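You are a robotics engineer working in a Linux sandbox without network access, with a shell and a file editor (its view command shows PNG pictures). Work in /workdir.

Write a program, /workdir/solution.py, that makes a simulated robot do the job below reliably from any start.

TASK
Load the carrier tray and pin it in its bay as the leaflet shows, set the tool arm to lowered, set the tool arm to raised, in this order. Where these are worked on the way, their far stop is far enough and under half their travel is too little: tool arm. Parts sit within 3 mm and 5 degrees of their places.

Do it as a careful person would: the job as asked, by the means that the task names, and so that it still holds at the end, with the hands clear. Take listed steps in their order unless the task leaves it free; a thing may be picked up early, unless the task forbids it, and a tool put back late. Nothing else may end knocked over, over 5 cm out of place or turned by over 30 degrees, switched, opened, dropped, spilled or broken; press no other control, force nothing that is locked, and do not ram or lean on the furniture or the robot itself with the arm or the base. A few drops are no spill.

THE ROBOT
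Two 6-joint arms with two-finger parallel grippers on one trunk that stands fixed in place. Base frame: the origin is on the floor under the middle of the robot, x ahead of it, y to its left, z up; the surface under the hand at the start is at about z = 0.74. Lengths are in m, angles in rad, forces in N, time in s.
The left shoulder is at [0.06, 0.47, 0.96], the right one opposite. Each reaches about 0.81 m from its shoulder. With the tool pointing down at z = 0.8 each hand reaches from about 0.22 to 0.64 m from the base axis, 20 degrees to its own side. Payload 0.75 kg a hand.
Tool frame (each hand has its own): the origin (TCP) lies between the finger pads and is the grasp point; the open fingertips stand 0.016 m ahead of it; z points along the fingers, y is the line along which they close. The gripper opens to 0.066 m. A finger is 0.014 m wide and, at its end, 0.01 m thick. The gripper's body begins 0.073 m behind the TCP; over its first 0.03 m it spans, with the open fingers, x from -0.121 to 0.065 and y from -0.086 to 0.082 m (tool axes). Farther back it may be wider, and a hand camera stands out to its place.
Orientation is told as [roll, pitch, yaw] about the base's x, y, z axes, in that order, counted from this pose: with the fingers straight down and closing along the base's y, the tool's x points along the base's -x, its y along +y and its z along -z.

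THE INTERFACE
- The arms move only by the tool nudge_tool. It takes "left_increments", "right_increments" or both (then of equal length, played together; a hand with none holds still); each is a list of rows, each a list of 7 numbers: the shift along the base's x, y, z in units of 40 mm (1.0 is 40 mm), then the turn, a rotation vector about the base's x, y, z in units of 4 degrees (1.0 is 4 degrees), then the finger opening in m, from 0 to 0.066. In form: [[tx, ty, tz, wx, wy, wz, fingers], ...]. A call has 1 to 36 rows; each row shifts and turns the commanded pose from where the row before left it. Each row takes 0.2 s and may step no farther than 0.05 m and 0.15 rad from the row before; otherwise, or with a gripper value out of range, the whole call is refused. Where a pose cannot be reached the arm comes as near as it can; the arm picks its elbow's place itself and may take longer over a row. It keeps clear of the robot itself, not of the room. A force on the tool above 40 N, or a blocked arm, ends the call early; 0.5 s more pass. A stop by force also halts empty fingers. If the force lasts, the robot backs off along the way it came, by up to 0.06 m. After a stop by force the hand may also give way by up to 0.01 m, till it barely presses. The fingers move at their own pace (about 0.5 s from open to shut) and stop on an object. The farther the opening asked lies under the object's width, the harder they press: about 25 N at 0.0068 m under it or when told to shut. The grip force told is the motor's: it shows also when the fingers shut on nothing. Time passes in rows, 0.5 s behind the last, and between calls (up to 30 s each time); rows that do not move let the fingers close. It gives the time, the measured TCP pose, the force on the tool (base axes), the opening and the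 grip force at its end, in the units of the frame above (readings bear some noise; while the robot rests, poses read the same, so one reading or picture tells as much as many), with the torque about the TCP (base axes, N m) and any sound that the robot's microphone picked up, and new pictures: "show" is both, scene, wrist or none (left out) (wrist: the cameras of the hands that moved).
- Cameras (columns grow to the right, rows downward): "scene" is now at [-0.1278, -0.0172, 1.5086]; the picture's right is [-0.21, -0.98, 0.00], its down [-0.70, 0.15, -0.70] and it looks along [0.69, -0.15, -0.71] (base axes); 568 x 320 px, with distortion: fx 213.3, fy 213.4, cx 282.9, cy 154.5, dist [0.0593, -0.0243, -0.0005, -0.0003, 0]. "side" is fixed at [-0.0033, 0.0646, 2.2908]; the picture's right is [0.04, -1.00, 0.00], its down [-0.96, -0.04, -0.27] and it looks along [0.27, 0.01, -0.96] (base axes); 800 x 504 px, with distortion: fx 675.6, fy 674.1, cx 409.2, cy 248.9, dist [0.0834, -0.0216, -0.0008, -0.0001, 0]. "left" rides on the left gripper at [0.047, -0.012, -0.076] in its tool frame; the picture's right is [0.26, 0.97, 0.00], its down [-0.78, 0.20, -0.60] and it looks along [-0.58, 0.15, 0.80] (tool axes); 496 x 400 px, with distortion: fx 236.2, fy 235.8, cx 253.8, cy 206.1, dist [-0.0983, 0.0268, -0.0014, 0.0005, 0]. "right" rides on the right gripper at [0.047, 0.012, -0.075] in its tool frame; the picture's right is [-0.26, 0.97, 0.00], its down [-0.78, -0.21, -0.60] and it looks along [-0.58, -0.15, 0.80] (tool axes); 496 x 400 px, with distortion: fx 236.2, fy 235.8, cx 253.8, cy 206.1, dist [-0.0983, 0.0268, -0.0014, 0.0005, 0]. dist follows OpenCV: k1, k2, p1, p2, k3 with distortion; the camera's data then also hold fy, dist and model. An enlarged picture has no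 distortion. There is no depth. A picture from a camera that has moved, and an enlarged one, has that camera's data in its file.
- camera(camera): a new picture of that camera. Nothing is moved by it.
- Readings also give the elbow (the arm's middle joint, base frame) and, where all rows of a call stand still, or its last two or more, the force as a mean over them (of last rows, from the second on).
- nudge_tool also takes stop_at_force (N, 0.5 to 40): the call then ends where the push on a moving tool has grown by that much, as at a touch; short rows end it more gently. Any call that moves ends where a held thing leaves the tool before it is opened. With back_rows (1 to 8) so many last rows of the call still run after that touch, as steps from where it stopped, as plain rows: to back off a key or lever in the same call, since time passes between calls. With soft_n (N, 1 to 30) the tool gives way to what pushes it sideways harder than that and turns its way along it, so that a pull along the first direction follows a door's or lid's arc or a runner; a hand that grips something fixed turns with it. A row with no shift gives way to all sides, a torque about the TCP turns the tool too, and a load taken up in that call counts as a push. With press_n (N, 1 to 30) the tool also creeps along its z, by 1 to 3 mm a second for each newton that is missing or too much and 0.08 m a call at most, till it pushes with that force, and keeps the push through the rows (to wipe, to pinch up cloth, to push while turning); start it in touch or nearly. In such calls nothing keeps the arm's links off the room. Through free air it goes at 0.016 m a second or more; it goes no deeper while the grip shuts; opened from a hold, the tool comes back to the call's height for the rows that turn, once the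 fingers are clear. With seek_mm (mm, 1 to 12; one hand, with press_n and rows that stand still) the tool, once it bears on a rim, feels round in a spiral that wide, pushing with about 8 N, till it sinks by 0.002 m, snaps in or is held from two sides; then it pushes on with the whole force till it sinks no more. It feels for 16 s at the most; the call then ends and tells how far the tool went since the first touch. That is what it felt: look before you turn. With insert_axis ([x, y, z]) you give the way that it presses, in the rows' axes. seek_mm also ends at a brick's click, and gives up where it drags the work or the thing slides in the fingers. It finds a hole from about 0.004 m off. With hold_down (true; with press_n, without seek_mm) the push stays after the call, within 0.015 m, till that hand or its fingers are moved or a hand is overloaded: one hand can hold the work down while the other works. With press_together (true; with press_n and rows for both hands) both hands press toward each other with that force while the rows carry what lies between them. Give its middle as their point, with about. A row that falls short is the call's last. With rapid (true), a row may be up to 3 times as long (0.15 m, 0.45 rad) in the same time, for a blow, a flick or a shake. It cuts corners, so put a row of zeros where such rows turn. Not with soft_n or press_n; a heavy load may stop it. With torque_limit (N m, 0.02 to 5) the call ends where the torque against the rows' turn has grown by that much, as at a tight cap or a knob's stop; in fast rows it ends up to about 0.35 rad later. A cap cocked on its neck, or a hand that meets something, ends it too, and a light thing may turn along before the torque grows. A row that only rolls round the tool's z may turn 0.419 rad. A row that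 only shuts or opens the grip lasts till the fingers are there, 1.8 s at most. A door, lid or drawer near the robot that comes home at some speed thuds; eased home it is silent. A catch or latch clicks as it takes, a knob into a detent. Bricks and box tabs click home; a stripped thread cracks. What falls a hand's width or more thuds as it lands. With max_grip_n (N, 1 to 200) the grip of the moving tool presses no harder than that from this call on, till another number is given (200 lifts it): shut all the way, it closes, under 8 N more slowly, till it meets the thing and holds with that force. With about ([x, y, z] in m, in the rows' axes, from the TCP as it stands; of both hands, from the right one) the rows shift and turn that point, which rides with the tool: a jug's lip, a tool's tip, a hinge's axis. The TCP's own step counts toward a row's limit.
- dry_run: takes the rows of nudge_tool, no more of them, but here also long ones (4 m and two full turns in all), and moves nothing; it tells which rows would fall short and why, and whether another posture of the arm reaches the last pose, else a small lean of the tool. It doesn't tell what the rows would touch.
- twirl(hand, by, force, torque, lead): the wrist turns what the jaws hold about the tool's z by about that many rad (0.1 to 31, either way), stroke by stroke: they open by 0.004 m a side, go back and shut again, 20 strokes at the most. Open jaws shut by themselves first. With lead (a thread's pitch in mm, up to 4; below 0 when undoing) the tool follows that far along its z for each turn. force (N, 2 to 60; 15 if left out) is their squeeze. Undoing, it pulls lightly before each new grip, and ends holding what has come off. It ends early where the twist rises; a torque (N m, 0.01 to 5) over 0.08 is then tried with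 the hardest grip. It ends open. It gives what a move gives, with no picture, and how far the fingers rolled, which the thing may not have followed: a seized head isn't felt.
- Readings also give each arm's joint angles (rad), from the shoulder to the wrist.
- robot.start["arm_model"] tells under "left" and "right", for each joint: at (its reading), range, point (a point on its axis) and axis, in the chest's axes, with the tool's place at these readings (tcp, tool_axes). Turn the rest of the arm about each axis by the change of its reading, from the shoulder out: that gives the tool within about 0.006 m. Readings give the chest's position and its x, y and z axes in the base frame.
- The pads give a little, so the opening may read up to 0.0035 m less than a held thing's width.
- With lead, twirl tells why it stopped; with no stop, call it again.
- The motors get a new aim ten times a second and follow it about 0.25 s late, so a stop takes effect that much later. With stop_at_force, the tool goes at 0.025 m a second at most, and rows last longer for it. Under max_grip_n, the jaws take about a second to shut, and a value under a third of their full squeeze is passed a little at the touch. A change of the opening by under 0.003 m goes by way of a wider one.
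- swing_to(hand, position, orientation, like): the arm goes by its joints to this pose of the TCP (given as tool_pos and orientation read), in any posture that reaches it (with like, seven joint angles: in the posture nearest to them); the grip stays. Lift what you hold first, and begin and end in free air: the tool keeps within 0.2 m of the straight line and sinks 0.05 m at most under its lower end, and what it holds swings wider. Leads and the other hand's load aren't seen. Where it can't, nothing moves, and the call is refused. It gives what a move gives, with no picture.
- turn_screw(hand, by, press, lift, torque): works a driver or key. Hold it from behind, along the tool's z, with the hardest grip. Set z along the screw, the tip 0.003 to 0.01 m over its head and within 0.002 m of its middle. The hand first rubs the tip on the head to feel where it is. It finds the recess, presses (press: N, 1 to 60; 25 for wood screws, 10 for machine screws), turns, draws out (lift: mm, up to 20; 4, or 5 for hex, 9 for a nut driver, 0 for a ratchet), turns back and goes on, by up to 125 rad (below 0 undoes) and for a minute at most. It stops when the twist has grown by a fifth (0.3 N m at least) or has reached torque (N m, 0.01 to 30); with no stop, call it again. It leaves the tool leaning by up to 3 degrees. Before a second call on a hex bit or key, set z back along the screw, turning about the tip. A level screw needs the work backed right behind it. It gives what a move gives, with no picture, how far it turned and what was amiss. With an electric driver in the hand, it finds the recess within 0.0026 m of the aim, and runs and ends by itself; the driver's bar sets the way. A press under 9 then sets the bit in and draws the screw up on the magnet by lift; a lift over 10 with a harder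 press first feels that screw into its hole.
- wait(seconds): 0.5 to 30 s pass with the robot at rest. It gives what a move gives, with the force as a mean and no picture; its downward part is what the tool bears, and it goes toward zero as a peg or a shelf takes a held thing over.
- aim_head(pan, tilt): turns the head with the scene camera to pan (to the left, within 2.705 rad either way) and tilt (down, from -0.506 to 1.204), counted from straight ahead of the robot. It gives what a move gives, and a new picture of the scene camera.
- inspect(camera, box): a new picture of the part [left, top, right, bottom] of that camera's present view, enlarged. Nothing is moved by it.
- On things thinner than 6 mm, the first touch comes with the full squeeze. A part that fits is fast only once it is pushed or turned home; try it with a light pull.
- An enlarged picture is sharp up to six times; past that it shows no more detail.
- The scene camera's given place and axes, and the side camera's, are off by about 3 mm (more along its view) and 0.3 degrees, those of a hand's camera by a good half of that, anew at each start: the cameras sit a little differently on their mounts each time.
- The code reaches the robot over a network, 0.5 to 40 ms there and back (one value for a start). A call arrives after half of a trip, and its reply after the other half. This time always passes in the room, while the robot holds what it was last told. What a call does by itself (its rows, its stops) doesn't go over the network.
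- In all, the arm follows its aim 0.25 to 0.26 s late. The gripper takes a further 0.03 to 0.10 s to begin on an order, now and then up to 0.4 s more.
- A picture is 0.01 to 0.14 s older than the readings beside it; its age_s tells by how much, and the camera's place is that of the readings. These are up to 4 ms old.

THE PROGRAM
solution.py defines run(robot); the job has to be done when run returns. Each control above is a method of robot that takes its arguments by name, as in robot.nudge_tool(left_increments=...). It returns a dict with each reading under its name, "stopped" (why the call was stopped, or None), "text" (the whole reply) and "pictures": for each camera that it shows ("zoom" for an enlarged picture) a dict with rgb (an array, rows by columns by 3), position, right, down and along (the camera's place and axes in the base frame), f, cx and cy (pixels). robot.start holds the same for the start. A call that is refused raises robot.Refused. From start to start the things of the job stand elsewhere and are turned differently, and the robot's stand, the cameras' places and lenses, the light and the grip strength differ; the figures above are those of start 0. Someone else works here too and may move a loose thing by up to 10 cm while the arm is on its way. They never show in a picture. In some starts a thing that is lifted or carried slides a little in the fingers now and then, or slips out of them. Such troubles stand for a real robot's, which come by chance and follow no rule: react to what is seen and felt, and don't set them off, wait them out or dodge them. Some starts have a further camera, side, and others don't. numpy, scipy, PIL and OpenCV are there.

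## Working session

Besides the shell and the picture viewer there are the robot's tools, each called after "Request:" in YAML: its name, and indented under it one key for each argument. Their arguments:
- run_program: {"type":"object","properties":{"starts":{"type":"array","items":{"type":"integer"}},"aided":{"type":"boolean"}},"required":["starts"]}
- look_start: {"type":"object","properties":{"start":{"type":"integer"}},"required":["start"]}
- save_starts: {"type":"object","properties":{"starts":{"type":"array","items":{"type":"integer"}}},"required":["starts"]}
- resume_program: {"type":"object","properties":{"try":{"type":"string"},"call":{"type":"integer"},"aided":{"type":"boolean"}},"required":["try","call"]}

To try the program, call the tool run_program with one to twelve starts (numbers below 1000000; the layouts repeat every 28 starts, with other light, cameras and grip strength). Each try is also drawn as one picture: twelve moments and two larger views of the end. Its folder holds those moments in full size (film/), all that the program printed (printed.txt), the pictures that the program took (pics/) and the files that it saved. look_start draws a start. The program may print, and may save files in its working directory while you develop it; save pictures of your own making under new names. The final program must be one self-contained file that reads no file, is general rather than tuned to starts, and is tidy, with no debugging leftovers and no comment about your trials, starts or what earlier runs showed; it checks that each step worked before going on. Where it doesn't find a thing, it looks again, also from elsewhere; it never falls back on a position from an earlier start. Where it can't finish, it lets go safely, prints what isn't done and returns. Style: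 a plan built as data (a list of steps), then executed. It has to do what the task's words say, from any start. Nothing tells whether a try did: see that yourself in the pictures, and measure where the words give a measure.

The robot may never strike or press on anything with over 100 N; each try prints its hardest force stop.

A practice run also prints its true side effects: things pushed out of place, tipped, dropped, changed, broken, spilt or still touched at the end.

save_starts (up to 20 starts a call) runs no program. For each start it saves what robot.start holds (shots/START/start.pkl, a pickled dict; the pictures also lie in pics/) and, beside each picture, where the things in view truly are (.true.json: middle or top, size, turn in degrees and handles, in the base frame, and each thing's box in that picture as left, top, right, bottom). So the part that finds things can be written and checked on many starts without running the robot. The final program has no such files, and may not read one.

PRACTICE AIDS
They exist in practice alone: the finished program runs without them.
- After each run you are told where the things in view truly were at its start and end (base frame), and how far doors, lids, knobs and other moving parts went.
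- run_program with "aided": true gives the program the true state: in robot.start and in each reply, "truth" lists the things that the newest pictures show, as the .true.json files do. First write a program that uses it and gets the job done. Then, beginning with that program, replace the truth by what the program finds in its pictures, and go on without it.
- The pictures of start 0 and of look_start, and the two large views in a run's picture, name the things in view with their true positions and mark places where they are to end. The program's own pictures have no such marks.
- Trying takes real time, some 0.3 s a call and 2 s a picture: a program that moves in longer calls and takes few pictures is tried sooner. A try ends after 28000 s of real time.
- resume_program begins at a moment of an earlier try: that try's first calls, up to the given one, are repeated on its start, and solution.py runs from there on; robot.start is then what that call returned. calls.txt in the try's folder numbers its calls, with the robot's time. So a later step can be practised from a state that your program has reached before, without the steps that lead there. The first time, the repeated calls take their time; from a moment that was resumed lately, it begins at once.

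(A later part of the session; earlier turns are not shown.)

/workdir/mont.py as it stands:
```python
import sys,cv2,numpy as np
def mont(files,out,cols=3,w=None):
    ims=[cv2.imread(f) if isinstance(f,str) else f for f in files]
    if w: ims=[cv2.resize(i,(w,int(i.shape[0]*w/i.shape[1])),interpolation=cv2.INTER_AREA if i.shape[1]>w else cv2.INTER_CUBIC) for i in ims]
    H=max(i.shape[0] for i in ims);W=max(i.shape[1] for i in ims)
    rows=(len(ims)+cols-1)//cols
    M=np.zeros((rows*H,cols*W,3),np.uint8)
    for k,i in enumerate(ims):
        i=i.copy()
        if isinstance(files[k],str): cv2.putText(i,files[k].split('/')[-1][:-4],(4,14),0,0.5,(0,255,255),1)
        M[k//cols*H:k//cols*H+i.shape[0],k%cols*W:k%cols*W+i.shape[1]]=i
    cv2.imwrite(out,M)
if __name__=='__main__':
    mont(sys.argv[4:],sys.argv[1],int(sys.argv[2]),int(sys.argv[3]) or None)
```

```bash
cd /workdir; sed -n 331,600p src/g_job.py; cat hooks.py devwrap.py watchdog.py
```

```text
            thing.frame = self.measure(arm.look(), arm, thing)

    def insert(self, arm, grasp, local, rim):
        """Fits the load into the tray at this pose in the tray's frame; rim is the height of the opening over the tray's foot."""
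        def tool_for(height):
            return tray.frame @ shift(z=height - local[2, 3]) @ local @ inverse(arm.hold)

        def look(points=None):
            view = arm.look(points)
            self.measure_hold(view, arm, grasp)
            self.measure_tray(view, arm)

        def height():
            return (inverse(tray.frame) @ arm.tool @ arm.hold)[2, 3]

        def lower(goal):
            arm.go(shift(z=goal - height()) @ arm.tool, pace=0.002, learn=0)

        thing, tray = arm.load, self.room.tray
        surroundings = carry(local, corners((-0.04, -0.025, 0.01), (0.04, 0.025, 0.065)))
        self.travel(arm, arm.solve(tool_for(local[2, 3] + HOVER)))
        look()
        for _ in range(3):
            arm.go(tool_for(rim + 0.012), tool_for(rim + 0.007), pace=0.006)
            for gap in (0.004, 0.003):
                look(carry(tray.frame, surroundings))
                arm.approach(tool_for(rim + gap), -0.005 * EZ, carry(arm.hold, thing.kind.marks[1:]), 0.0007)
            lower(rim - 0.005)
            if height() < rim - 0.0025:
                break
            lower(rim + 0.008)
        else:
            raise Trouble(f"the {thing.kind.name} doesn't go in")
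        lower(local[2, 3] - 0.001)
        self.let_go(arm, grasp)
        view = arm.look(carry(tray.frame, surroundings))
        self.measure_tray(view, arm)
        thing.frame = self.measure(view, arm, thing)
        if thing.off(tray.frame @ local) > 0.003:
            raise Trouble(f"the {thing.kind.name} doesn't sit right")

    def move(self, hop, rim=None):
        """Carries out a hop."""
        room, arm = self.room, hop.arm
        local = inverse(room.tray.frame) @ hop.goal
        if not self.take(hop):
            return
        self.achieved.discard("check")
        if arm.load is room.tray:
            arm.go(levelled(room.tray.frame, TRAY_HEIGHT) @ inverse(arm.hold), pace=0.004, learn=0)
            self.measure_hold(arm.look(), arm, hop.grasp)
            router = self.router(arm, arm.gap, arm.load, arm.hold)
            path = router.level(arm.tool @ arm.hold, levelled(hop.goal, TRAY_HEIGHT), arm.hold)
            if path is None:
                raise Trouble("there is no clear way for the tray")
            arm.follow(router.paced(path, 0.014))
            return self.set_down(arm, hop.grasp, hop.goal)
        arm.go(shift(z=LIFT) @ arm.tool, pace=0.005)
        if hop.final:
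            return self.insert(arm, hop.grasp, local, rim)
        self.travel(arm, arm.solve(shift(z=LIFT) @ hop.goal @ inverse(arm.hold)))
        self.set_down(arm, hop.grasp, hop.goal)

    # -- the steps

    def load_coil(self):
        room = self.room
        errands = []
        for coil in self.loose():
            others = [box for part in room.parts if part is not coil for box in part.boxes]
            goals = [room.tray.frame @ local for kind, local in room.order if kind is coil.kind]
            goals = [goal for goal in goals if clearance(others, carry(goal, [[(x, 0, 0.022) for x in (-0.02, 0, 0.02)]]), 0)[0] > 0.008]
            if goals:
                errands.append((coil, goals))
        if not errands:
            raise Trouble("no coil is left for the empty pockets")
        self.move(self.choose(errands), TRAY_TOP)

    def pin_goals(self, tray_frame):
        return list(tray_frame @ HOLE @ shift(z=PIN_SEAT) @ spin(EZ, np.arange(0, 360, 15) * DEG))

    def clear_corridor(self):
        room = self.room
        avoid = placed(room.bay.frame, blocks((-170, 170, -400, 100, 0, 60), (-600, 0, -400, 100, 0, 60)))
        hop = self.open_hop(self.relay_hops(self.in_the_way()[0], self.pin_goals(room.bay.frame @ HOME), avoid))
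        if not hop:
            raise Trouble("there is no way to get at what lies in the tray's way")
        self.move(hop)

    def bring_tray(self):
        self.move(self.choose([(self.room.tray, [self.room.bay.frame @ ENTRY])]))

    def slide_tray(self):
        room, tray = self.room, self.room.tray
        boxes = room.boxes(tray, *room.riders())
        grasps = list(sliding_grasps())
        costs = efforts(self.arms, [tray.frame, room.bay.frame @ HOME], grasps, 0.0, boxes).sum(1)
        if not np.isfinite(costs).any():
            raise Trouble("neither hand can slide the tray")
        a, g = np.unravel_index(costs.argmin(), costs.shape)
        hop = Hop(0.0, tray, self.arms[a], grasps[g], room.bay.frame @ HOME, True)
        arm = hop.arm
        if not self.take(hop):
            return
        for depth in (max(self.tray_in_bay()[1, 3], -0.135), -0.07, -0.012, 0.006):
            view = arm.look()
            self.measure_hold(view, arm, hop.grasp)
            room.move_tray(arm.tool @ arm.hold)
            try:
                bay = self.measure(view, arm, room.bay, (0.001, 0.001, 0.001, 0.005, 0.005, 0.005))
            except Trouble:
                bay = room.bay.frame
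            if depth > self.tray_in_bay()[1, 3] - 0.002:
                arm.go(bay @ HOME @ shift(y=depth) @ inverse(arm.hold), pace=0.005, learn=0)
        self.let_go(arm, hop.grasp)
        self.achieved.discard("survey")

    def pin_tray(self):
        pin = next(part for part in self.room.parts if part.kind is PIN)
        self.move(self.choose([(pin, self.pin_goals(self.room.tray.frame))]), TONGUE)

    def tool_arm_depth(self):
        """How far the tool arm is down, by the scene camera."""
        room, tool_arm = self.room, self.room.tool_arm
        raised, lowered = room.bay.frame, room.bay.frame @ shift(z=-STROKE)
        view = room.head.look(np.vstack([Thing(HEAD, frame).corners for frame in (raised, lowered)]))
        view = view.among(room.screens(tool_arm))
        match = max((view.fit(HEAD.shape, between(raised, lowered, share), (0.001, 0.001, 0.01, 0.003, 0.003, 0.003), BROAD[1:])
                     for share in np.linspace(0, 1, 9)), key=lambda match: match.score)
        if match.score < 0.45:
            raise Trouble("the tool arm isn't in sight")
        return raised[2, 3] - match.frame[2, 3]

    def take_handle(self):
        room, tool_arm = self.room, self.room.tool_arm
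        tool_arm.frame = room.bay.frame @ shift(z=-self.tool_arm_depth())
        costs = efforts(self.arms, [room.bay.frame @ shift(z=z) for z in (0.008, -STROKE / 2, -STROKE - 0.008)], HEAD.grasps, 0.0,
                        room.boxes(tool_arm)).sum(1)
        body = tool_arm.boxes[1:]
        for a, g in zip(*np.unravel_index(np.argsort(costs, axis=None)[:12], costs.shape)):
            arm, grasp = self.arms[a], HEAD.grasps[g]
            if np.isfinite(costs[a, g]) and clearance(body, *arm.balls(arm.solve(tool_arm.frame @ grasp.frame), grasp.opening)) > 0.008:
                break
        else:
            raise Trouble("neither hand can work the tool arm")
        self.travel(arm, arm.solve(tool_arm.frame @ grasp.back()), grasp.opening)
        frame = self.measure(arm.look(), arm, tool_arm, (0.004, 0.004, 0.004, 0.01, 0.01, 0.01))
        self.close_in(arm, frame @ grasp.back(), frame @ grasp.frame)
        arm.grip(0.0, 0.0)
        if abs(arm.gap - grasp.width) > 0.0045:
            self.let_go(arm, grasp)
            raise Trouble("the fingers didn't close on the handle")
        arm.load, arm.grasp, arm.hold = tool_arm, grasp, inverse(arm.tool) @ tool_arm.frame
        return arm

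    def set_tool_arm(self, name, depth):
        room = self.room
        arm = next((arm for arm in self.arms if arm.load is room.tool_arm), None) or self.take_handle()
        sense, beyond = (1 if depth else -1), 0.003
        for _ in range(4):
            arm.go(room.bay.frame @ shift(z=-depth - sense * beyond) @ inverse(arm.hold), pace=0.006, learn=0)
            room.tool_arm.frame = room.bay.frame @ shift(z=-self.tool_arm_depth())
            short = sense * (depth - room.bay.frame[2, 3] + room.tool_arm.frame[2, 3])
            if short < 0.003:
                return self.achieved.add(name)
            beyond = min(beyond + short, 0.02)
        raise Trouble(f"the tool arm stops {short / MM:.0f} mm short")

    def finish(self):
        for arm in self.arms:
            if arm.load is self.room.tool_arm:
                self.let_go(arm, arm.grasp)
        self.survey()
        if self.tool_arm_depth() > 0.005:
            self.achieved.discard("raised")
        self.achieved.add("finish")

    def check_load(self):
        self.survey()
        self.achieved.add("check")

    def free_hands(self):
        """Stands a part that is still in a hand on a free place."""
        arm = next(arm for arm in self.arms if arm.load)
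        grasp = replace(arm.grasp, frame=inverse(arm.hold))
        places = self.room.free_places(arm.load, ())
        costs = efforts([arm], places, [grasp], LIFT, self.room.boxes())[0, :, 0]
        if not np.isfinite(costs).any():
            raise Trouble(f"there is no place for the {arm.load.kind.name}")
        goal = places[costs.argmin()]
        self.travel(arm, arm.solve(shift(z=LIFT) @ goal @ grasp.frame))
        self.set_down(arm, grasp, goal)

    def recover(self):
        """Gets the hands out of whatever they were at, so that the room can be looked at afresh."""
        room = self.room
        self.achieved -= {"survey", "finish"}
        for arm in self.arms:
            if arm.load and arm.gap < 0.0025:
                arm.load = None
            if arm.load is room.tray and arm.load:
                frame = arm.tool @ arm.hold
                level = room.on_surface(carry(frame, corners((-0.098, -0.16, 0), (0.098, 0.046, 0))))[:, 2].max()
                arm.go(shift(z=min(level, BENCH + PLATE) - frame[2, 3]) @ arm.tool, pace=0.003, learn=0)
            if arm.load in (room.tray, room.tool_arm) and arm.load:
                self.let_go(arm, arm.grasp)
            elif arm.load and (arm.tool @ arm.hold)[2, 3] < BENCH + 0.04:
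                arm.go(shift(z=LIFT) @ arm.tool, pace=0.005, learn=0)


def plan(job):
    room = job.room

    def achieved(name):
        return lambda: name in job.achieved

    def loaded(count):
        return lambda: len(job.seated()) >= count or job.tray_home()

    return [
        Step("move the arms out of the camera's way", job.clear_view, achieved("clear view")),
        Step("find the bay", job.find_bay, lambda: room.bay and room.rack),
        Step("read the leaflet", job.read_leaflet, lambda: room.order),
        *(Step(f"calibrate the {arm.name} arm", partial(job.calibrate, arm), achieved(arm.name), 4) for arm in job.arms),
        Step("survey the bench", job.survey, achieved("survey"), 40),
        Step("free the hands", job.free_hands, lambda: all(arm.load in (None, room.tool_arm) for arm in job.arms)),
        Step("find all parts", job.search, lambda: job.pinned() or not (room.lacking(room.parts) or any(part.doubtful for part in job.loose())), 12),
        *(Step(f"load coil {count}", job.load_coil, loaded(count)) for count in range(1, len(POCKETS) + 1)),
        Step("clear the tray's way", job.clear_corridor, lambda: job.tray_home() or not job.in_the_way()),
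        Step("bring the tray to the bay", job.bring_tray, job.tray_before_bay),
        Step("check the load", job.check_load, lambda: "check" in job.achieved or job.tray_home()),
        Step("slide the tray home", job.slide_tray, job.tray_home),
        Step("pin the tray", job.pin_tray, job.pinned),
        Step("lower the tool arm", partial(job.set_tool_arm, "lowered", STROKE), achieved("lowered"), 4),
        Step("raise the tool arm", partial(job.set_tool_arm, "raised", 0.0), achieved("raised"), 4),
        Step("withdraw and check", job.finish, achieved("finish"), 4),
    ]


def run(robot):
    job = Job(robot)
    steps = plan(job)
    while (step := next((step for step in steps if not step.done()), None)) and step.tries:
        step.tries -= 1
        try:
            step.act()
        except (Trouble, robot.Refused) as trouble:
            print(f"{step.name}: {trouble}")
            try:
                job.recover()
            except (Trouble, robot.Refused) as further:
                print(f"getting clear: {further}")
    if step:
        print("Not done:", ", ".join(later.name for later in steps[steps.index(step):]))
class _Stop(Exception): pass
def _f(F): return f"[{F[0,3]*1e3:.1f} {F[1,3]*1e3:.1f} {F[2,3]*1e3:.1f}|{' '.join(f'{x:.1f}' for x in turn_of(F)/DEG)}]"
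def _wrap(cls,name,after=None,before=None):
    g=getattr(cls,name)
    def w(*a,**k):
        if before: before(*a,**k)
        r=g(*a,**k)
        if after: after(r,*a,**k)
        return r
    setattr(cls,name,w)
_plan=plan
def plan(job):
    globals()['JOB']=job
    steps=_plan(job)
    for st in steps:
        def act(st=st,g=st.act):
            if STOP_AT and st.name.startswith(STOP_AT): raise _Stop
            say('STEP',st.name,st.tries)
            try: g()
            except Exception as e: say('TROUBLE',e); raise
        st.act=act
    return steps
def _parts(r,room,*a,**k): say('  parts',[(p.kind.name[:3],round(p.score,2),'c' if p.checked else '',(p.middle*1e3).round().astype(int).tolist(),round(lean(p.frame)/DEG)) for p in room.parts])
_wrap(Room,'survey',_parts); _wrap(Room,'revise',_parts)
_wrap(Room,'find_tray',lambda r,room: say('  tray',_f(room.tray.frame),'in bay',_f(inverse(room.bay.frame)@room.tray.frame)))
_wrap(Room,'note',lambda r,room,eye,state,thing,m: say('  note',thing.kind.name,round(m.score,2),round(m.seen,2),'moved',_f(inverse(thing.frame)@m.frame)))
_wrap(Job,'calibrate',lambda r,job,arm: say('  errors',arm.errors*1e3,job.room.head.errors*1e3,'misfits',np.array([np.linalg.norm(s.misfit(s.eye.errors,s.thing.frame)) for s in job.room.sightings])))
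_wrap(Job,'move',before=lambda job,h,rim=None: say('  hop',h.thing.kind.name,h.arm.name,'final' if h.final else 'relay',round(h.cost,1),'from',_f(h.thing.frame),'to',_f(h.goal),'lean',round(180-lean(h.grasp.frame)/DEG),'w',h.grasp.width,'gc',round(h.grasp.cost,2)))
_wrap(Arm,'grip',lambda r,arm,*o: say('  grip',o,'gap',round(arm.gap*1e3,1)))
_go=Arm.go
def _go2(arm,*stops,**k):
    _go(arm,*stops,**k); say('    go miss',(arm.tool[:3,3]-stops[-1][:3,3])*1e3,turn_of(arm.tool@inverse(stops[-1]))/DEG,'F',arm.force)
Arm.go=_go2
_fit=View.fit
def _fit2(v,shape,frame,*a,**k):
    m=_fit(v,shape,frame,*a,**k); globals()['_LAST']=(m,frame); return m
View.fit=_fit2
def _m(tag):
    m,f=_LAST; say('   ',tag,round(m.score,2),round(m.seen,2),'moved',_f(inverse(f)@m.frame))
_settle=View.settle
def _settle2(v,shape,frames,*a):
    m=_settle(v,shape,frames,*a); globals()['_LAST']=(m,frames[0]); return m
View.settle=_settle2
_wrap(Job,'measure',lambda r,job,v,arm,t,*a: _m('measure '+t.kind.name))
_fo=Arm.follow
def _fo2(arm,path,learn=1.0):
    _fo(arm,path,learn)
    if learn>1: say('    approach miss',(arm.tool[:3,3]-arm.frames(path[-1])[1][:3,3])*1e3,'joints',(arm.joints-path[-1])*1e3)
Arm.follow=_fo2
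_wrap(Job,'measure_tray',lambda r,job,v,arm: (_m('tray'),arm.load and say('      load in tray',_f(inverse(job.room.tray.frame)@arm.tool@arm.hold))))
_wrap(Job,'measure_hold',lambda r,job,v,arm,g: (_m('hold'),say('      vs grasp',_f(g.frame@arm.hold))))
_wrap(Job,'tool_arm_depth',lambda r,job: say('  depth',round(r*1e3,1)))
_VF=open('views.pk','wb')
def _dump(v,eye):
    room=JOB.room
    _pk.dump(dict(i=len(_LOG)-1,eye=eye,frame=v.frame,solids=[(s.points,s.planes) for s in v.solids],things=[(t.kind.name,t.frame,t.score,t.checked) for t in room.things(())],
        arms=[dict(tool=a.tool,gap=a.gap,load=a.load and a.load.kind.name,hold=a.hold,joints=a.joints,errors=a.errors) for a in room.arms],head=room.head.errors),_VF); _VF.flush()
_wrap(Arm,'look',lambda v,arm,*a: _dump(v,arm.name)); _wrap(Head,'view',lambda v,h,p: _dump(v,'scene'))

# ======== DEV
import pickle as _pk, time as _tm, traceback as _tb
np.set_printoptions(precision=1,suppress=True,linewidth=200)
_LOG=[]; _T0=_tm.time(); _OUT=open('dev.txt','w')
def say(*a):
    print(f'[{len(_LOG)} {_tm.time()-_T0:.0f}s]',*a,file=_OUT,flush=True)
def _pack(r):
    r=dict(r); r.pop('text',None)
    r['pictures']={k:{**p,'rgb':cv2.imencode('.png',p['rgb'])[1].tobytes()} for k,p in (r.get('pictures') or {}).items()}
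    return r
class _Proxy:
    def __init__(s,robot): s.r=robot; s.start=robot.start; s.Refused=robot.Refused; s.f=open('log.pk','wb'); s.put('start',{},robot.start)
    def put(s,name,k,r): _LOG.append(name); _pk.dump((name,k,_pack(r) if isinstance(r,dict) else r),s.f); s.f.flush()
    def __getattr__(s,name):
        def call(**k):
            try: r=getattr(s.r,name)(**k)
            except s.Refused as e: s.put(name,k,str(e)); raise
            s.put(name,k,r)
            if r.get('stopped'): say('STOPPED',r['stopped'])
            t=r.get('text','')
            for w in ('thud','click','crack','sound','heard'):
                if w in t: say('SOUND',[l for l in t.split('\n') if w in l][:1]); break
            return r
        return call
exec(_HOOKS)
_run=run
def run(robot):
    try: _run(_Proxy(robot))
    except _Stop: pass
    except Exception: say(_tb.format_exc()); print(_tb.format_exc()[-600:])
    say('END'); print('calls',len(_LOG),'real',round(_tm.time()-_T0),'cpu',round(_tm.process_time()))
import threading as _th, os as _os, sys as _sys, faulthandler as _fh
def _bark():
    print('WATCHDOG'); _sys.stdout.flush()
    try: _fh.dump_traceback()
    except Exception: pass
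    _os._exit(3)
_t=_th.Timer(WATCH,_bark); _t.daemon=True; _t.start()
```

```bash
cd /workdir; grep -v "approach miss\|go miss" runs/015_start0/dev.txt | cut -c1-230 | sed -n 1,400p | grep -n "STEP\|TROUBLE\|hop\|STOPPED\|SOUND" | cut -c1-200
```

```text
1:[1 0s] STEP move the arms out of the camera's way 8
2:[3 3s] STEP find the bay 8
5:[6 9s] STEP read the leaflet 8
6:[7 12s] STEP calibrate the left arm 3
17:[27 68s] STEP calibrate the right arm 3
27:[49 145s] STEP survey the bench 39
30:[61 219s] STEP load coil 1 8
31:[61 220s]   hop blue coil left final 0.2 from [356.1 66.0 749.7|-0.5 -0.2 -164.7] to [436.7 349.7 752.0|0.0 0.0 52.8] lean 0 w 0.0065 gc 0.17
50:[86 264s] TROUBLE the blue coil doesn't sit right
51:[86 264s] STEP survey the bench 38
54:[97 321s] STEP load coil 1 7
55:[97 321s]   hop blue coil left final 0.2 from [434.6 347.9 754.6|0.0 -0.5 53.1] to [434.7 348.7 752.0|0.0 0.0 53.4] lean 0 w 0.0065 gc 0.17
82:[131 373s] TROUBLE the blue coil doesn't sit right
83:[131 373s] STEP survey the bench 37
86:[142 429s] STEP load coil 1 6
87:[142 429s]   hop blue coil left final 0.2 from [432.1 348.8 753.9|0.4 -0.9 54.0] to [433.7 348.7 752.0|0.0 0.0 53.7] lean 0 w 0.0065 gc 0.17
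106:[167 474s] STEP load coil 2 8
107:[167 476s]   hop black coil left final 0.2 from [364.6 -12.1 748.2|-0.4 -0.4 81.9] to [470.2 320.8 751.9|0.5 -0.0 53.8] lean 0 w 0.0065 gc 0.17
134:[204 550s] STEP load coil 3 8
135:[204 551s]   hop red coil left final 0.9 from [233.6 -65.3 740.4|-0.2 0.3 -57.3] to [360.5 248.1 751.6|-0.7 -0.2 54.8] lean 15 w 0.0065 gc 0.33
154:[230 598s] STEP load coil 4 8
155:[230 602s]   hop blue coil left relay 4.8 from [452.0 -11.5 748.4|-0.2 -0.3 -119.4] to [260.5 240.9 740.0|0.0 0.0 60.0] lean 30 w 0.0065 gc 1.17
163:[246 634s] STEP load coil 4 7
164:[246 635s]   hop blue coil left final 0.2 from [257.2 239.6 737.6|-0.1 -0.6 59.6] to [395.8 221.7 752.0|0.6 -0.1 54.6] lean 0 w 0.0065 gc 0.17
183:[271 681s] STEP load coil 5 8
184:[271 687s]   hop black coil right relay 9.3 from [472.4 -72.1 749.4|-0.4 -0.0 -143.5] to [300.9 1.0 750.0|0.0 0.0 -60.0] lean 55 w 0.017 gc 3.17
186:[275 698s] TROUBLE the black coil isn't where it was
187:[275 698s] STEP survey the bench 36
190:[287 761s] STEP load coil 5 7
191:[287 765s]   hop black coil right relay 9.3 from [472.6 -72.2 749.0|-0.5 0.0 -143.5] to [300.9 1.0 750.0|0.0 0.0 -60.0] lean 55 w 0.017 gc 3.17
193:[290 773s] TROUBLE the black coil isn't where it was
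194:[290 773s] STEP survey the bench 35
197:[302 834s] STEP load coil 5 6
198:[302 839s]   hop black coil right relay 9.3 from [472.4 -72.2 749.3|-0.6 0.0 -143.5] to [300.9 1.0 750.0|0.0 0.0 -60.0] lean 55 w 0.017 gc 3.17
200:[305 850s] TROUBLE the black coil isn't where it was
201:[305 850s] STEP survey the bench 34
204:[317 917s] STEP load coil 5 5
205:[317 922s]   hop red coil right relay 5.5 from [353.9 -423.8 740.0|0.0 0.4 -103.6] to [301.0 -39.0 750.0|0.0 0.0 90.0] lean 0 w 0.0065 gc 0.17
213:[336 960s] STEP load coil 5 4
214:[336 962s]   hop red coil left final 2.0 from [299.9 -40.1 749.2|0.3 0.5 90.1] to [430.4 271.1 752.0|0.0 0.0 54.7] lean 0 w 0.0065 gc 0.17
233:[358 1012s] STEP load coil 6 8
234:[358 1017s]   hop black coil right relay 9.3 from [472.4 -72.1 749.4|-0.5 0.0 -143.6] to [300.9 1.0 750.0|0.0 0.0 -60.0] lean 55 w 0.017 gc 3.17
236:[362 1026s] TROUBLE the black coil isn't where it was
237:[362 1026s] STEP survey the bench 33
240:[374 1075s] STEP load coil 6 7
241:[374 1079s]   hop black coil right relay 9.3 from [472.5 -72.2 749.2|-0.5 0.1 -143.5] to [300.9 1.0 750.0|0.0 0.0 -60.0] lean 55 w 0.017 gc 3.17
243:[377 1086s] TROUBLE the black coil isn't where it was
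244:[377 1086s] STEP survey the bench 32
247:[389 1140s] STEP load coil 6 6
248:[389 1146s]   hop black coil right relay 9.3 from [472.4 -72.2 749.2|-0.5 0.0 -143.5] to [300.9 1.0 750.0|0.0 0.0 -60.0] lean 55 w 0.017 gc 3.17
250:[392 1157s] TROUBLE the black coil isn't where it was
251:[392 1157s] STEP survey the bench 31
254:[404 1210s] STEP load coil 6 5
255:[404 1216s]   hop black coil right relay 9.3 from [472.3 -72.1 749.4|-0.5 0.1 -143.5] to [300.9 1.0 750.0|0.0 0.0 -60.0] lean 55 w 0.017 gc 3.17
257:[407 1225s] TROUBLE the black coil isn't where it was
258:[407 1225s] STEP survey the bench 30
261:[419 1273s] STEP load coil 6 4
262:[419 1278s]   hop black coil right relay 9.3 from [472.4 -72.1 749.3|-0.5 0.0 -143.5] to [300.9 1.0 750.0|0.0 0.0 -60.0] lean 55 w 0.017 gc 3.17
264:[422 1285s] TROUBLE the black coil isn't where it was
265:[422 1285s] STEP survey the bench 29
268:[434 1338s] STEP load coil 6 3
269:[434 1346s]   hop black coil right relay 9.3 from [472.5 -72.1 749.3|-0.5 0.0 -143.5] to [300.9 1.0 750.0|0.0 0.0 -60.0] lean 55 w 0.017 gc 3.17
271:[437 1355s] TROUBLE the black coil isn't where it was
272:[437 1355s] STEP survey the bench 28
275:[449 1417s] STEP load coil 6 2
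276:[449 1422s]   hop black coil right relay 9.3 from [472.4 -72.1 749.3|-0.5 0.0 -143.5] to [300.9 1.0 750.0|0.0 0.0 -60.0] lean 55 w 0.017 gc 3.17
278:[452 1432s] TROUBLE the black coil isn't where it was
279:[452 1432s] STEP survey the bench 27
282:[464 1495s] STEP load coil 6 1
283:[464 1499s]   hop black coil right relay 9.3 from [472.3 -72.1 749.5|-0.5 0.1 -143.5] to [300.9 1.0 750.0|0.0 0.0 -60.0] lean 55 w 0.017 gc 3.17
285:[467 1508s] TROUBLE the black coil isn't where it was
286:[467 1508s] STEP survey the bench 26
289:[479 1566s] STEP load coil 6 0
290:[479 1570s]   hop black coil right relay 9.3 from [472.4 -72.1 749.4|-0.5 0.0 -143.5] to [300.9 1.0 750.0|0.0 0.0 -60.0] lean 55 w 0.017 gc 3.17
292:[482 1578s] TROUBLE the black coil isn't where it was
293:[482 1578s] STEP survey the bench 25
```

```bash
cd /workdir; cat dv.py sh.py ed.py
```

```text
from lib import *
import pickle
from mont import mont
np.set_printoptions(precision=2,suppress=True,linewidth=200)
def load(d): return pickle.load(open(f'runs/{d}/log.pkl','rb'))
def draw(view,items,s=2,crop=None,gamma=.8,text=''):
    im=(255*(view.rgb[...,::-1]/255.)**gamma).astype(np.uint8)
    im=cv2.resize(im,None,fx=s,fy=s,interpolation=cv2.INTER_CUBIC); allp=[]
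    for it in items:
        shape,frame=it[:2]; col=it[2] if len(it)>2 else (0,255,0)
        _,px,n,k=view.outline(shape,frame); px=px*s+(s-1)/2; allp.append(px)
        for p in px: cv2.circle(im,tuple(np.int32(p*16)),14,col,-1,cv2.LINE_AA,4)
    if crop is not None and len(np.vstack(allp)):
        p=np.vstack(allp); a=np.maximum(p.min(0)-crop,0).astype(int); b=(p.max(0)+crop).astype(int); im=im[a[1]:b[1],a[0]:b[0]].copy()
    cv2.putText(im,text,(3,12),0,.45,(0,255,255),1)
    return im
def tpose(t,base=None):
    R=turn(EZ*t.get('yaw',0)*DEG); c=np.array(t['centre'])
    if t['name']=='carrier tray': return pose(c+R@[0,.057,-.018],R)
    if t['name']=='sample coil': return pose(np.r_[c[:2],t['foot_top_z'][0]],R)
    if t['name']=='index pin': return pose(np.r_[c[:2],t['foot_top_z'][0]],R)
    if t['name']=='tool arm': return pose([c[0],c[1]+.021,.74],turn(-EZ*np.pi/2))
def rough(v,shape,T,rad=60,blur=2,yaws=(0,),step=2):
    best=(-9,None); g=np.mgrid[-rad:rad+1:step,-rad:rad+1:step].reshape(2,-1).T
    for y in yaws:
      for sc in (.9,1,1.1):
        F=T@spin(EZ,y*DEG); m=carry(F,shape.middle); F=pose((m-v.frame[:3,3])*(sc-1))@F
        _,px,n,k=v.outline(shape,F,False); a=v.agreement(px,n,k,g,blur); i=a.argmax()
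        if a[i]>best[0]: best=(a[i],v.swung(F,shape.middle,v.project(carry(F,shape.middle))+g[i]))
    return best
LOOSE=[.03]*3+[.2]*3
def allpk(f):
    out=[]
    with open(f,'rb') as h:
        try:
            for _ in range(5000): out.append(pickle.load(h))
        except Exception: pass
    return out
KINDS={k.name:k for k in [*COILS.values(),PIN,TRAY,HEAD,BAY,RACK,LEAFLET]}
class Try:
    def __init__(s,d):
        import glob,os
        d=glob.glob(f'runs/*{d}')[0]; s.log=allpk(d+'/log.pk'); s.views={v['i']:v for v in allpk(d+'/views.pk')} if os.path.exists(d+'/views.pk') else {}
        s.start=dict(s.log[0][2]); s.start['pictures']={k:s.dec(p) for k,p in s.start['pictures'].items()}
    def dec(s,p): return {**p,'rgb':cv2.imdecode(np.frombuffer(p['rgb'],np.uint8),1)}
    def pic(s,i): return s.dec(list(s.log[i][2]['pictures'].values())[0])
    def view(s,i):
        w=s.views[i]; return View(s.pic(i),w['frame'],[Solid(*x) for x in w['solids']])
    def room(s,i):
        w=s.views[i]; R=Room(s); R.surveys=1; R.head.errors=w['head']
        for n,f,sc,ch in w['things']:
            t=Thing(KINDS[n],f,sc,ch); a={'bay':'bay','rack':'rack','leaflet':'leaflet','tool arm':'tool_arm','tray':'tray'}.get(n)
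            setattr(R,a,t) if a else R.parts.append(t)
        for a,d in zip(R.arms,w['arms']):
            a.joints,a.errors,a.gap,a.hold,a.margin=d['joints'],d['errors'],d['gap'],d['hold'],0; a.load=d['load'] and Thing(KINDS[d['load']],a.tool@a.hold)
        R.order=[(COILS[c],seat(k)) for k,c in enumerate((RED,DARK,BLUE,BLUE,RED,DARK))]
        return R
    def truth(s,i): return s.log[i][2].get('truth')
    def show(s,i,sc=1):
        R=s.room(i); v=s.view(i); it=[(t.kind.shape,t.frame) for t in R.things(())]+[(a.load.kind.shape,a.load.frame,(255,0,255)) for a in R.arms if a.load]
        return draw(v,it,sc,text=str(i))
from dv import *
import sys
T=Try(sys.argv[1]); ids=eval(sys.argv[2]); ids=[i for i in ids if i in T.views]
ims=[T.show(i,1) for i in ids]
ims=[cv2.resize(im,(496,400)) for im in ims]
cols=int(sys.argv[3]) if len(sys.argv)>3 else 3
while len(ims)%cols: ims.append(ims[0]*0)
cv2.imwrite('pics/m.png',np.vstack([np.hstack(ims[k:k+cols]) for k in range(0,len(ims),cols)])); print(ids)
import sys
def sub(f,*pairs):
    s=open('src/'+f).read()
    for a,b in zip(pairs[::2],pairs[1::2]):
        assert s.count(a)==1,(f,s.count(a),a[:60]); s=s.replace(a,b)
    open('src/'+f,'w').write(s)
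def cut(f,a,b,new):
    s=open('src/'+f).read(); assert s.count(a)==1,(f,a,s.count(a)); i=s.index(a); j=s.index(b,i+1) if b else len(s)
    open('src/'+f,'w').write(s[:i]+new+s[j:])
```

```bash
cd /workdir; rm -f pics/m.png; python3 sh.py 015_start0 "[274,289,304,361,85,130]" 3; sed -n 31,52p runs/015_start0/dev.txt | cut -c1-200; sed -n 50,90p runs/015_start0/dev.txt | cut -c1-200 | head -0
```

```text
[274, 289, 304, 361, 85, 130]
[61 220s]   hop blue coil left final 0.2 from [356.1 66.0 749.7|-0.5 -0.2 -164.7] to [436.7 349.7 752.0|0.0 0.0 52.8] lean 0 w 0.0065 gc 0.17
[63 228s]   parts [('bla', 0.91, '', [365, -4, 779], 1), ('bla', 0.86, '', [466, -77, 779], 0), ('red', 0.86, '', [352, -432, 770], 0), ('blu', 0.86, '', [448, -18, 779], 0), ('red', 0.8, '', [238, -7
[64 230s]     go miss [-0.1  0.3 -0.7] [0.3 0.2 0. ] F [ 2.  -3.8  3. ]
[65 234s]     measure blue coil 0.73 0.99 moved [-0.4 0.1 2.5|-0.2 0.1 0.2]
[66 236s]     go miss [-1.8  0.1 -0.8] [ 0.2  0.  -0.2] F [ 2.1 -2.2  4.4]
[67 237s]     approach miss [-0.8 -0.5 -0.7] joints [ 1.5 -0.8  4.   1.3 -6.2  1.1]
[68 238s]   grip (0.0, 0.0) gap 5.8
[69 238s]     go miss [ 1.1 -1.3  2.5] [-0.4 -0.3  0. ] F [ 0.9 -0.8 -4.1]
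[72 246s]     hold 0.82 0.71 moved [0.5 -1.0 -0.5|0.2 0.7 0.6]
[72 246s]       vs grasp [0.8 -0.1 0.2|0.2 0.7 0.6]
[72 247s]     tray 0.87 0.71 moved [2.5 -0.5 0.8|-0.4 -0.4 0.2]
[72 247s]       load in tray [58.6 21.8 54.8|0.8 1.0 0.6]
[73 248s]     go miss [-0.5 -0.6  0.7] [-0.2  0.3  0.2] F [2.7 0.2 3.5]
[74 249s]     hold 0.78 0.7 moved [-0.2 -0.2 1.0|0.1 0.1 0.0]
[74 249s]       vs grasp [0.6 -0.3 1.3|0.3 0.8 0.7]
[74 249s]     tray 0.87 0.21 moved [-0.7 0.0 -0.8|0.1 0.1 -0.0]
[74 249s]       load in tray [60.3 22.0 33.7|0.2 0.4 0.3]
[75 250s]     approach miss [ 0.8  0.5 -0.4] joints [-1.5  3.4 -4.  -0.6  2.4 -2.3]
[76 251s]     approach miss [-0.2  0.2  0.3] joints [-0.3 -1.   0.6 -0.2  0.9 -1.3]
[77 252s]     hold 0.77 0.71 moved [0.2 -0.3 0.3|-0.2 -0.4 -0.2]
[77 252s]       vs grasp [0.8 -0.6 1.6|0.1 0.3 0.5]
[77 252s]     tray 0.87 0.21 moved [0.2 -0.0 -0.3|-0.0 -0.0 -0.0]
```

View /workdir/pics/m.png

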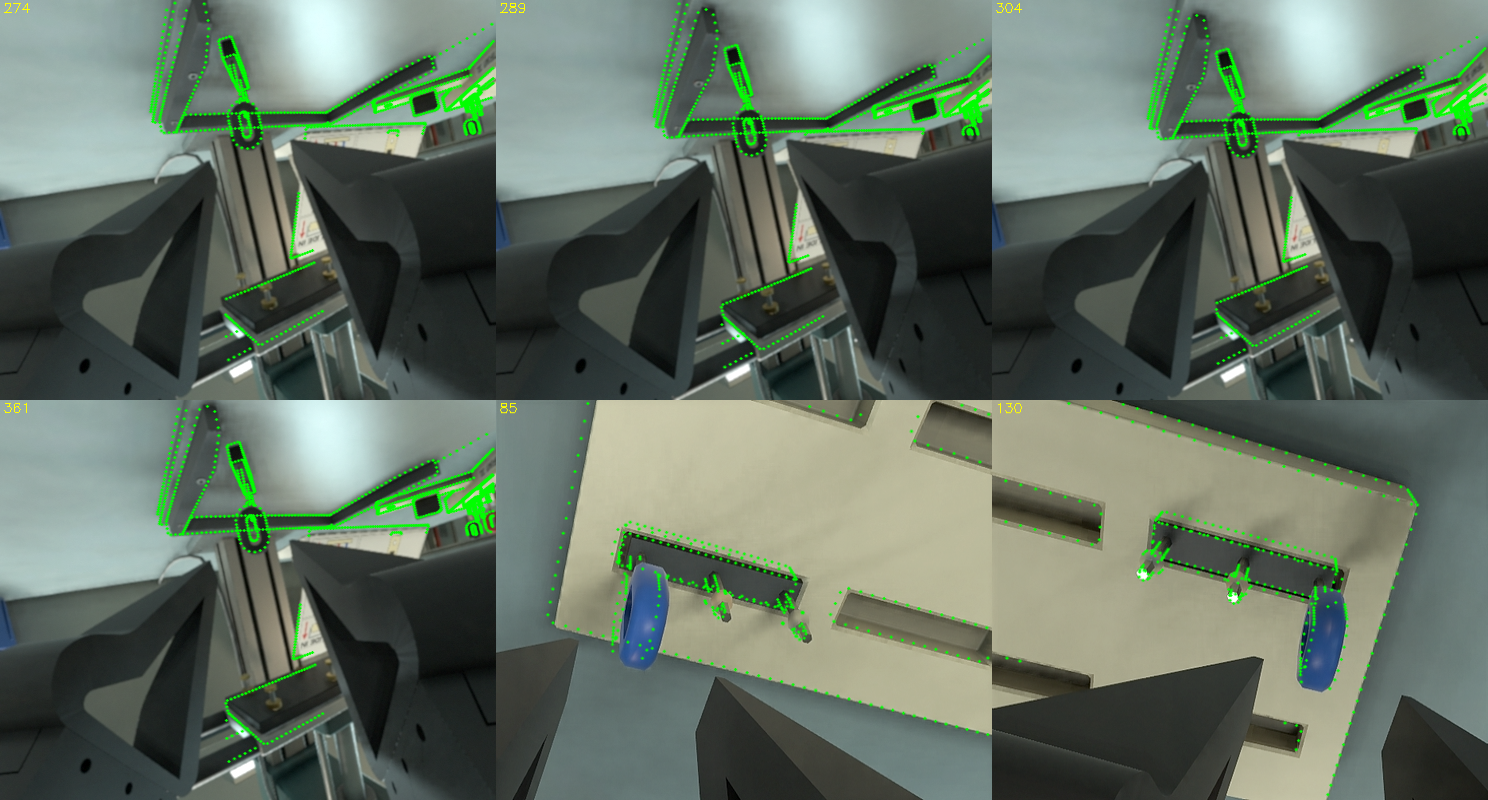

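```bash
cd /workdir; for s in 1 4 9; do echo == $s; grep "STEP\|TROUBLE\|hop\|STOPPED\|SOUND" runs/015_start$s/dev.txt | grep -v "STEP survey\|calibrate\|STEP load" | sed 's/ from .*|.*\] to / to /' | cut -c1-130; done
```

```text
== 1
[1 0s] STEP move the arms out of the camera's way 8
[3 2s] STEP find the bay 8
[6 8s] STEP read the leaflet 8
[62 221s]   hop red coil left final 1.1 to [536.9 114.0 752.0|-0.0 -0.0 -166.0] lean 30 w 0.0065 gc 0.83
[82 258s]   hop blue coil right relay 3.8 to [336.0 -23.7 750.0|0.0 0.0 120.0] lean 0 w 0.0065 gc 0.17
[99 296s]   hop blue coil left final 0.2 to [423.4 82.1 751.4|0.3 0.7 -165.3] lean 0 w 0.0065 gc 0.17
[124 352s]   hop black coil right relay 3.5 to [296.0 -63.7 750.0|0.0 0.0 120.0] lean 0 w 0.0065 gc 0.17
[139 379s]   hop black coil left final 0.2 to [412.2 127.4 750.8|-0.0 -0.5 -165.7] lean 0 w 0.0065 gc 0.17
[164 435s]   hop blue coil right relay 3.6 to [296.0 -63.7 750.0|0.0 0.0 120.0] lean 0 w 0.0065 gc 0.17
[180 468s]   hop blue coil left final 0.2 to [530.2 157.7 751.7|0.4 -0.2 -165.9] lean 0 w 0.0065 gc 0.17
[206 519s] TROUBLE the blue coil doesn't sit right
[217 569s]   hop blue coil left final 0.3 to [526.5 157.1 752.0|-0.0 -0.0 -166.2] lean 0 w 0.0065 gc 0.17
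[240 620s]   hop black coil right relay 8.2 to [296.0 -63.7 750.0|0.0 0.0 120.0] lean 30 w 0.017 gc 2.67
[257 665s]   hop black coil left final 2.0 to [483.8 97.7 752.8|-0.4 -0.3 -166.0] lean 0 w 0.0065 gc 0.17
[279 717s]   hop red coil right relay 8.0 to [336.0 -23.7 750.0|0.0 0.0 0.0] lean 65 w 0.0065 gc 2.0
[295 757s]   hop red coil left final 2.3 to [472.7 142.0 751.3|0.3 -0.5 -166.0] lean 15 w 0.0065 gc 0.33
[319 800s] STEP clear the tray's way 8
[319 804s]   hop pin right relay 4.0 to [255.7 -303.6 740.0|0.0 0.0 60.0] lean 30 w 0.02 gc 0.2
[335 851s] TROUBLE the pin isn't where it was
[347 915s] STEP find all parts 11
[349 922s] STEP bring the tray to the bay 8
[349 923s]   hop tray left final 0.7 to [370.9 -103.7 750.0|-0.0 -0.0 -90.1] lean 10 w 0.028 gc 0.5
[366 968s] STEP check the load 8
[378 1025s] STEP slide the tray home 8
[408 1120s] STEP slide the tray home 7
[436 1232s]   hop blue coil right relay 17.8 to [376.0 -63.7 750.0|-0.0 -0.0 -120.0] lean 55 w 0.0065 gc 1.67
[439 1243s] TROUBLE the blue coil isn't where it was
[451 1298s]   hop blue coil right relay 17.8 to [376.0 -63.7 750.0|-0.0 -0.0 -120.0] lean 55 w 0.0065 gc 1.67
[454 1308s] TROUBLE the blue coil isn't where it was
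[466 1375s]   hop blue coil right relay 17.8 to [376.0 -63.7 750.0|-0.0 -0.0 -120.0] lean 65 w 0.0065 gc 2.0
[482 1424s]   hop blue coil right relay 15.0 to [416.0 -23.8 750.0|0.0 0.0 120.0] lean 15 w 0.0065 gc 0.33
[485 1439s]   hop blue coil right relay 15.4 to [376.0 -63.7 750.0|0.0 0.0 180.0] lean 0 w 0.0065 gc 0.17
[500 1481s]   hop blue coil right relay 15.0 to [416.0 -23.8 750.0|0.0 0.0 120.0] lean 15 w 0.0065 gc 0.33
[514 1517s]   hop blue coil right relay 14.9 to [416.0 -23.8 750.0|0.0 0.0 120.0] lean 15 w 0.0065 gc 0.33
== 4
[1 0s] STEP move the arms out of the camera's way 8
[3 3s] STEP find the bay 8
[6 10s] STEP read the leaflet 8
[59 209s]   hop blue coil left final 0.2 to [534.9 404.8 752.0|0.0 0.0 -18.3] lean 0 w 0.0065 gc 0.17
[79 257s]   hop blue coil left final 0.7 to [405.7 400.4 750.6|0.5 -0.3 -18.0] lean 15 w 0.0065 gc 0.67
[110 353s] STOPPED stopped in row 7 (left hand): the force on the tool passed its limit at 40 N (the readings are from after the s
[110 353s] TROUBLE the left arm was stopped: stopped in row 7 (left hand): the force on the tool passed its limit at 40 N (the rea
[123 409s] STEP free the hands 8
[133 439s] TROUBLE the blue coil isn't where it was
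[144 487s]   hop blue coil left final 0.2 to [407.7 400.7 752.0|0.0 0.0 -18.3] lean 0 w 0.0065 gc 0.17
[163 532s]   hop black coil left final 1.0 to [524.2 363.9 751.4|-0.3 0.1 -18.1] lean 30 w 0.0065 gc 0.83
[186 581s]   hop black coil right relay 6.2 to [384.9 87.9 750.0|0.0 0.0 -30.0] lean 30 w 0.0065 gc 0.83
[202 610s] TROUBLE the black coil isn't where it was
[214 660s] STEP find all parts 11
[217 670s]   hop red coil right relay 4.6 to [344.9 -32.1 750.0|0.0 0.0 120.0] lean 15 w 0.0065 gc 0.67
[234 706s]   hop red coil left final 0.2 to [420.9 443.0 752.0|0.0 0.0 -18.4] lean 0 w 0.0065 gc 0.17
[257 764s]   hop red coil right relay 7.1 to [424.9 47.9 750.0|-0.0 -0.0 -120.0] lean 15 w 0.017 gc 1.83
[275 808s]   hop red coil left final 1.8 to [465.3 382.5 750.4|0.5 -0.1 -18.3] lean 0 w 0.0065 gc 0.17
[310 904s]   hop black coil left relay 11.9 to [384.9 207.9 740.0|0.0 0.0 120.0] lean 65 w 0.0065 gc 4.0
[327 931s]   hop black coil left final 2.0 to [479.5 425.1 752.2|-0.2 0.2 -18.5] lean 0 w 0.0065 gc 0.17
[351 979s] STEP clear the tray's way 8
[351 984s]   hop pin right relay 3.8 to [304.9 -152.1 740.0|0.0 0.0 90.0] lean 30 w 0.02 gc 0.2
[369 1021s] TROUBLE the pin isn't where it was
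[380 1069s] STEP find all parts 10
[382 1075s] STEP bring the tray to the bay 8
[382 1076s]   hop tray left final 0.0 to [419.9 47.9 750.0|0.0 0.0 -90.0] lean 0 w 0.028 gc 0.0
[400 1121s] STEP check the load 8
[412 1179s] STEP find all parts 9
[421 1215s]   hop black coil right final 0.2 to [398.8 -13.1 752.0|-0.0 -0.0 -90.2] lean 0 w 0.0065 gc 0.17
[441 1256s]   hop blue coil right final 0.7 to [444.1 -10.7 764.0|0.3 -0.3 -89.8] lean 15 w 0.0065 gc 0.67
[467 1310s] TROUBLE the tray isn't where it was
[480 1380s] STEP free the hands 7
[488 1396s] STEP find all parts 8
[490 1404s]   hop blue coil right final 0.5 to [435.1 -11.4 752.0|-0.0 -0.0 -93.2] lean 0 w 0.0065 gc 0.17
[520 1475s]   hop red coil left final 1.7 to [394.8 52.4 763.1|0.1 0.4 -92.8] lean 0 w 0.0065 gc 0.17
[547 1539s]   hop red coil left final 2.8 to [440.2 113.1 759.0|-0.1 -0.3 -92.6] lean 15 w 0.0065 gc 0.67
[573 1595s] TROUBLE the red coil doesn't sit right
[584 1648s] STEP find all parts 7
[586 1655s]   hop blue coil right final 0.7 to [435.6 -7.2 752.0|-0.0 -0.0 -93.1] lean 15 w 0.0065 gc 0.67
[608 1700s] TROUBLE the blue coil isn't where it was
[620 1747s] STEP find all parts 6
[652 1844s] TROUBLE a blue coil isn't in sight
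[663 1893s] STEP find all parts 5
[670 1917s]   hop black coil right final 0.2 to [392.4 -3.7 752.0|-0.0 -0.0 -92.8] lean 0 w 0.0065 gc 0.17
[674 1927s] TROUBLE the black coil isn't where it was
[685 1977s] STEP find all parts 4
[717 2085s] TROUBLE a blue coil isn't in sight
[728 2134s] STEP find all parts 3
[732 2148s]   hop black coil right final 0.2 to [392.3 -3.7 752.0|-0.0 -0.0 -92.8] lean 0 w 0.0065 gc 0.17
[752 2189s]   hop blue coil right final 0.7 to [437.3 -4.5 764.3|0.5 0.4 -92.5] lean 15 w 0.0065 gc 0.67
[754 2195s] TROUBLE the blue coil isn't where it was
[765 2237s] STEP find all parts 2
[794 2332s] TROUBLE a blue coil isn't in sight
[805 2377s] STEP find all parts 1
[836 2480s] TROUBLE a blue coil isn't in sight
[847 2532s] STEP find all parts 0
[879 2628s] TROUBLE a blue coil isn't in sight
== 9
[1 0s] STEP move the arms out of the camera's way 8
[3 3s] STEP find the bay 8
[6 10s] STEP read the leaflet 8
[57 211s] STEP find all parts 11
[64 240s]   hop blue coil left final 1.0 to [455.8 380.4 752.0|-0.0 -0.0 -174.5] lean 30 w 0.0065 gc 0.83
[83 278s]   hop red coil right relay 3.7 to [346.9 -32.1 750.0|0.0 0.0 120.0] lean 0 w 0.0065 gc 0.17
[99 312s]   hop red coil left final 0.2 to [513.3 430.6 751.4|0.2 -0.4 -174.3] lean 0 w 0.0065 gc 0.17
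[122 358s]   hop blue coil right relay 5.3 to [346.9 -32.1 750.0|0.0 0.0 120.0] lean 0 w 0.0065 gc 0.17
[137 389s]   hop blue coil left final 1.9 to [574.0 436.6 750.8|0.3 -0.6 -174.3] lean 0 w 0.0065 gc 0.17
[164 447s]   hop black coil right relay 4.2 to [386.8 7.9 750.0|0.0 0.0 180.0] lean 15 w 0.0065 gc 0.67
[179 474s]   hop black coil left final 0.2 to [453.1 424.1 751.9|-0.4 -0.2 -174.2] lean 0 w 0.0065 gc 0.17
[200 520s]   hop red coil right relay 4.8 to [426.7 48.0 750.0|0.0 0.0 120.0] lean 30 w 0.0065 gc 1.17
[211 555s] TROUBLE the red coil can't be made out in the fingers
[224 618s] STEP free the hands 8
[226 630s] TROUBLE the red coil can't be made out in the fingers
[238 688s] STEP free the hands 7
[240 702s] TROUBLE the red coil can't be made out in the fingers
[252 769s] STEP free the hands 6
[254 782s] TROUBLE the red coil can't be made out in the fingers
[266 848s] STEP free the hands 5
[268 863s] TROUBLE the red coil can't be made out in the fingers
[280 933s] STEP free the hands 4
[282 945s] TROUBLE the red coil can't be made out in the fingers
[294 1013s] STEP free the hands 3
[296 1024s] TROUBLE the red coil can't be made out in the fingers
[308 1080s] STEP free the hands 2
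[310 1090s] TROUBLE the red coil can't be made out in the fingers
[322 1155s] STEP free the hands 1
[324 1168s] TROUBLE the red coil can't be made out in the fingers
[336 1231s] STEP free the hands 0
[343 1251s] STEP find all parts 10
[346 1264s]   hop red coil right relay 3.8 to [346.9 -32.1 750.0|0.0 0.0 120.0] lean 0 w 0.0065 gc 0.17
[361 1291s]   hop red coil left final 0.2 to [576.4 391.9 752.0|-0.0 -0.0 -174.5] lean 0 w 0.0065 gc 0.17
[384 1351s]   hop black coil right relay 9.0 to [426.7 48.0 750.0|0.0 0.0 90.0] lean 65 w 0.017 gc 3.5
[388 1366s] TROUBLE the black coil isn't where it was
[400 1428s] STEP find all parts 9
[403 1444s]   hop black coil right relay 8.9 to [426.7 48.0 750.0|0.0 0.0 90.0] lean 65 w 0.017 gc 3.5
[421 1504s]   hop black coil left final 1.7 to [515.8 386.4 752.0|-0.0 -0.0 -174.3] lean 0 w 0.0065 gc 0.17
[442 1551s] STEP bring the tray to the bay 8
[442 1553s]   hop tray left final 0.0 to [421.7 48.0 750.0|0.0 0.0 -89.9] lean 0 w 0.028 gc 0.0
[450 1574s] TROUBLE the tray can't be made out in the fingers
[451 1578s] STOPPED stopped in row 1 (left hand): the held thing left the tool; the commanded pose is now the measured one
```

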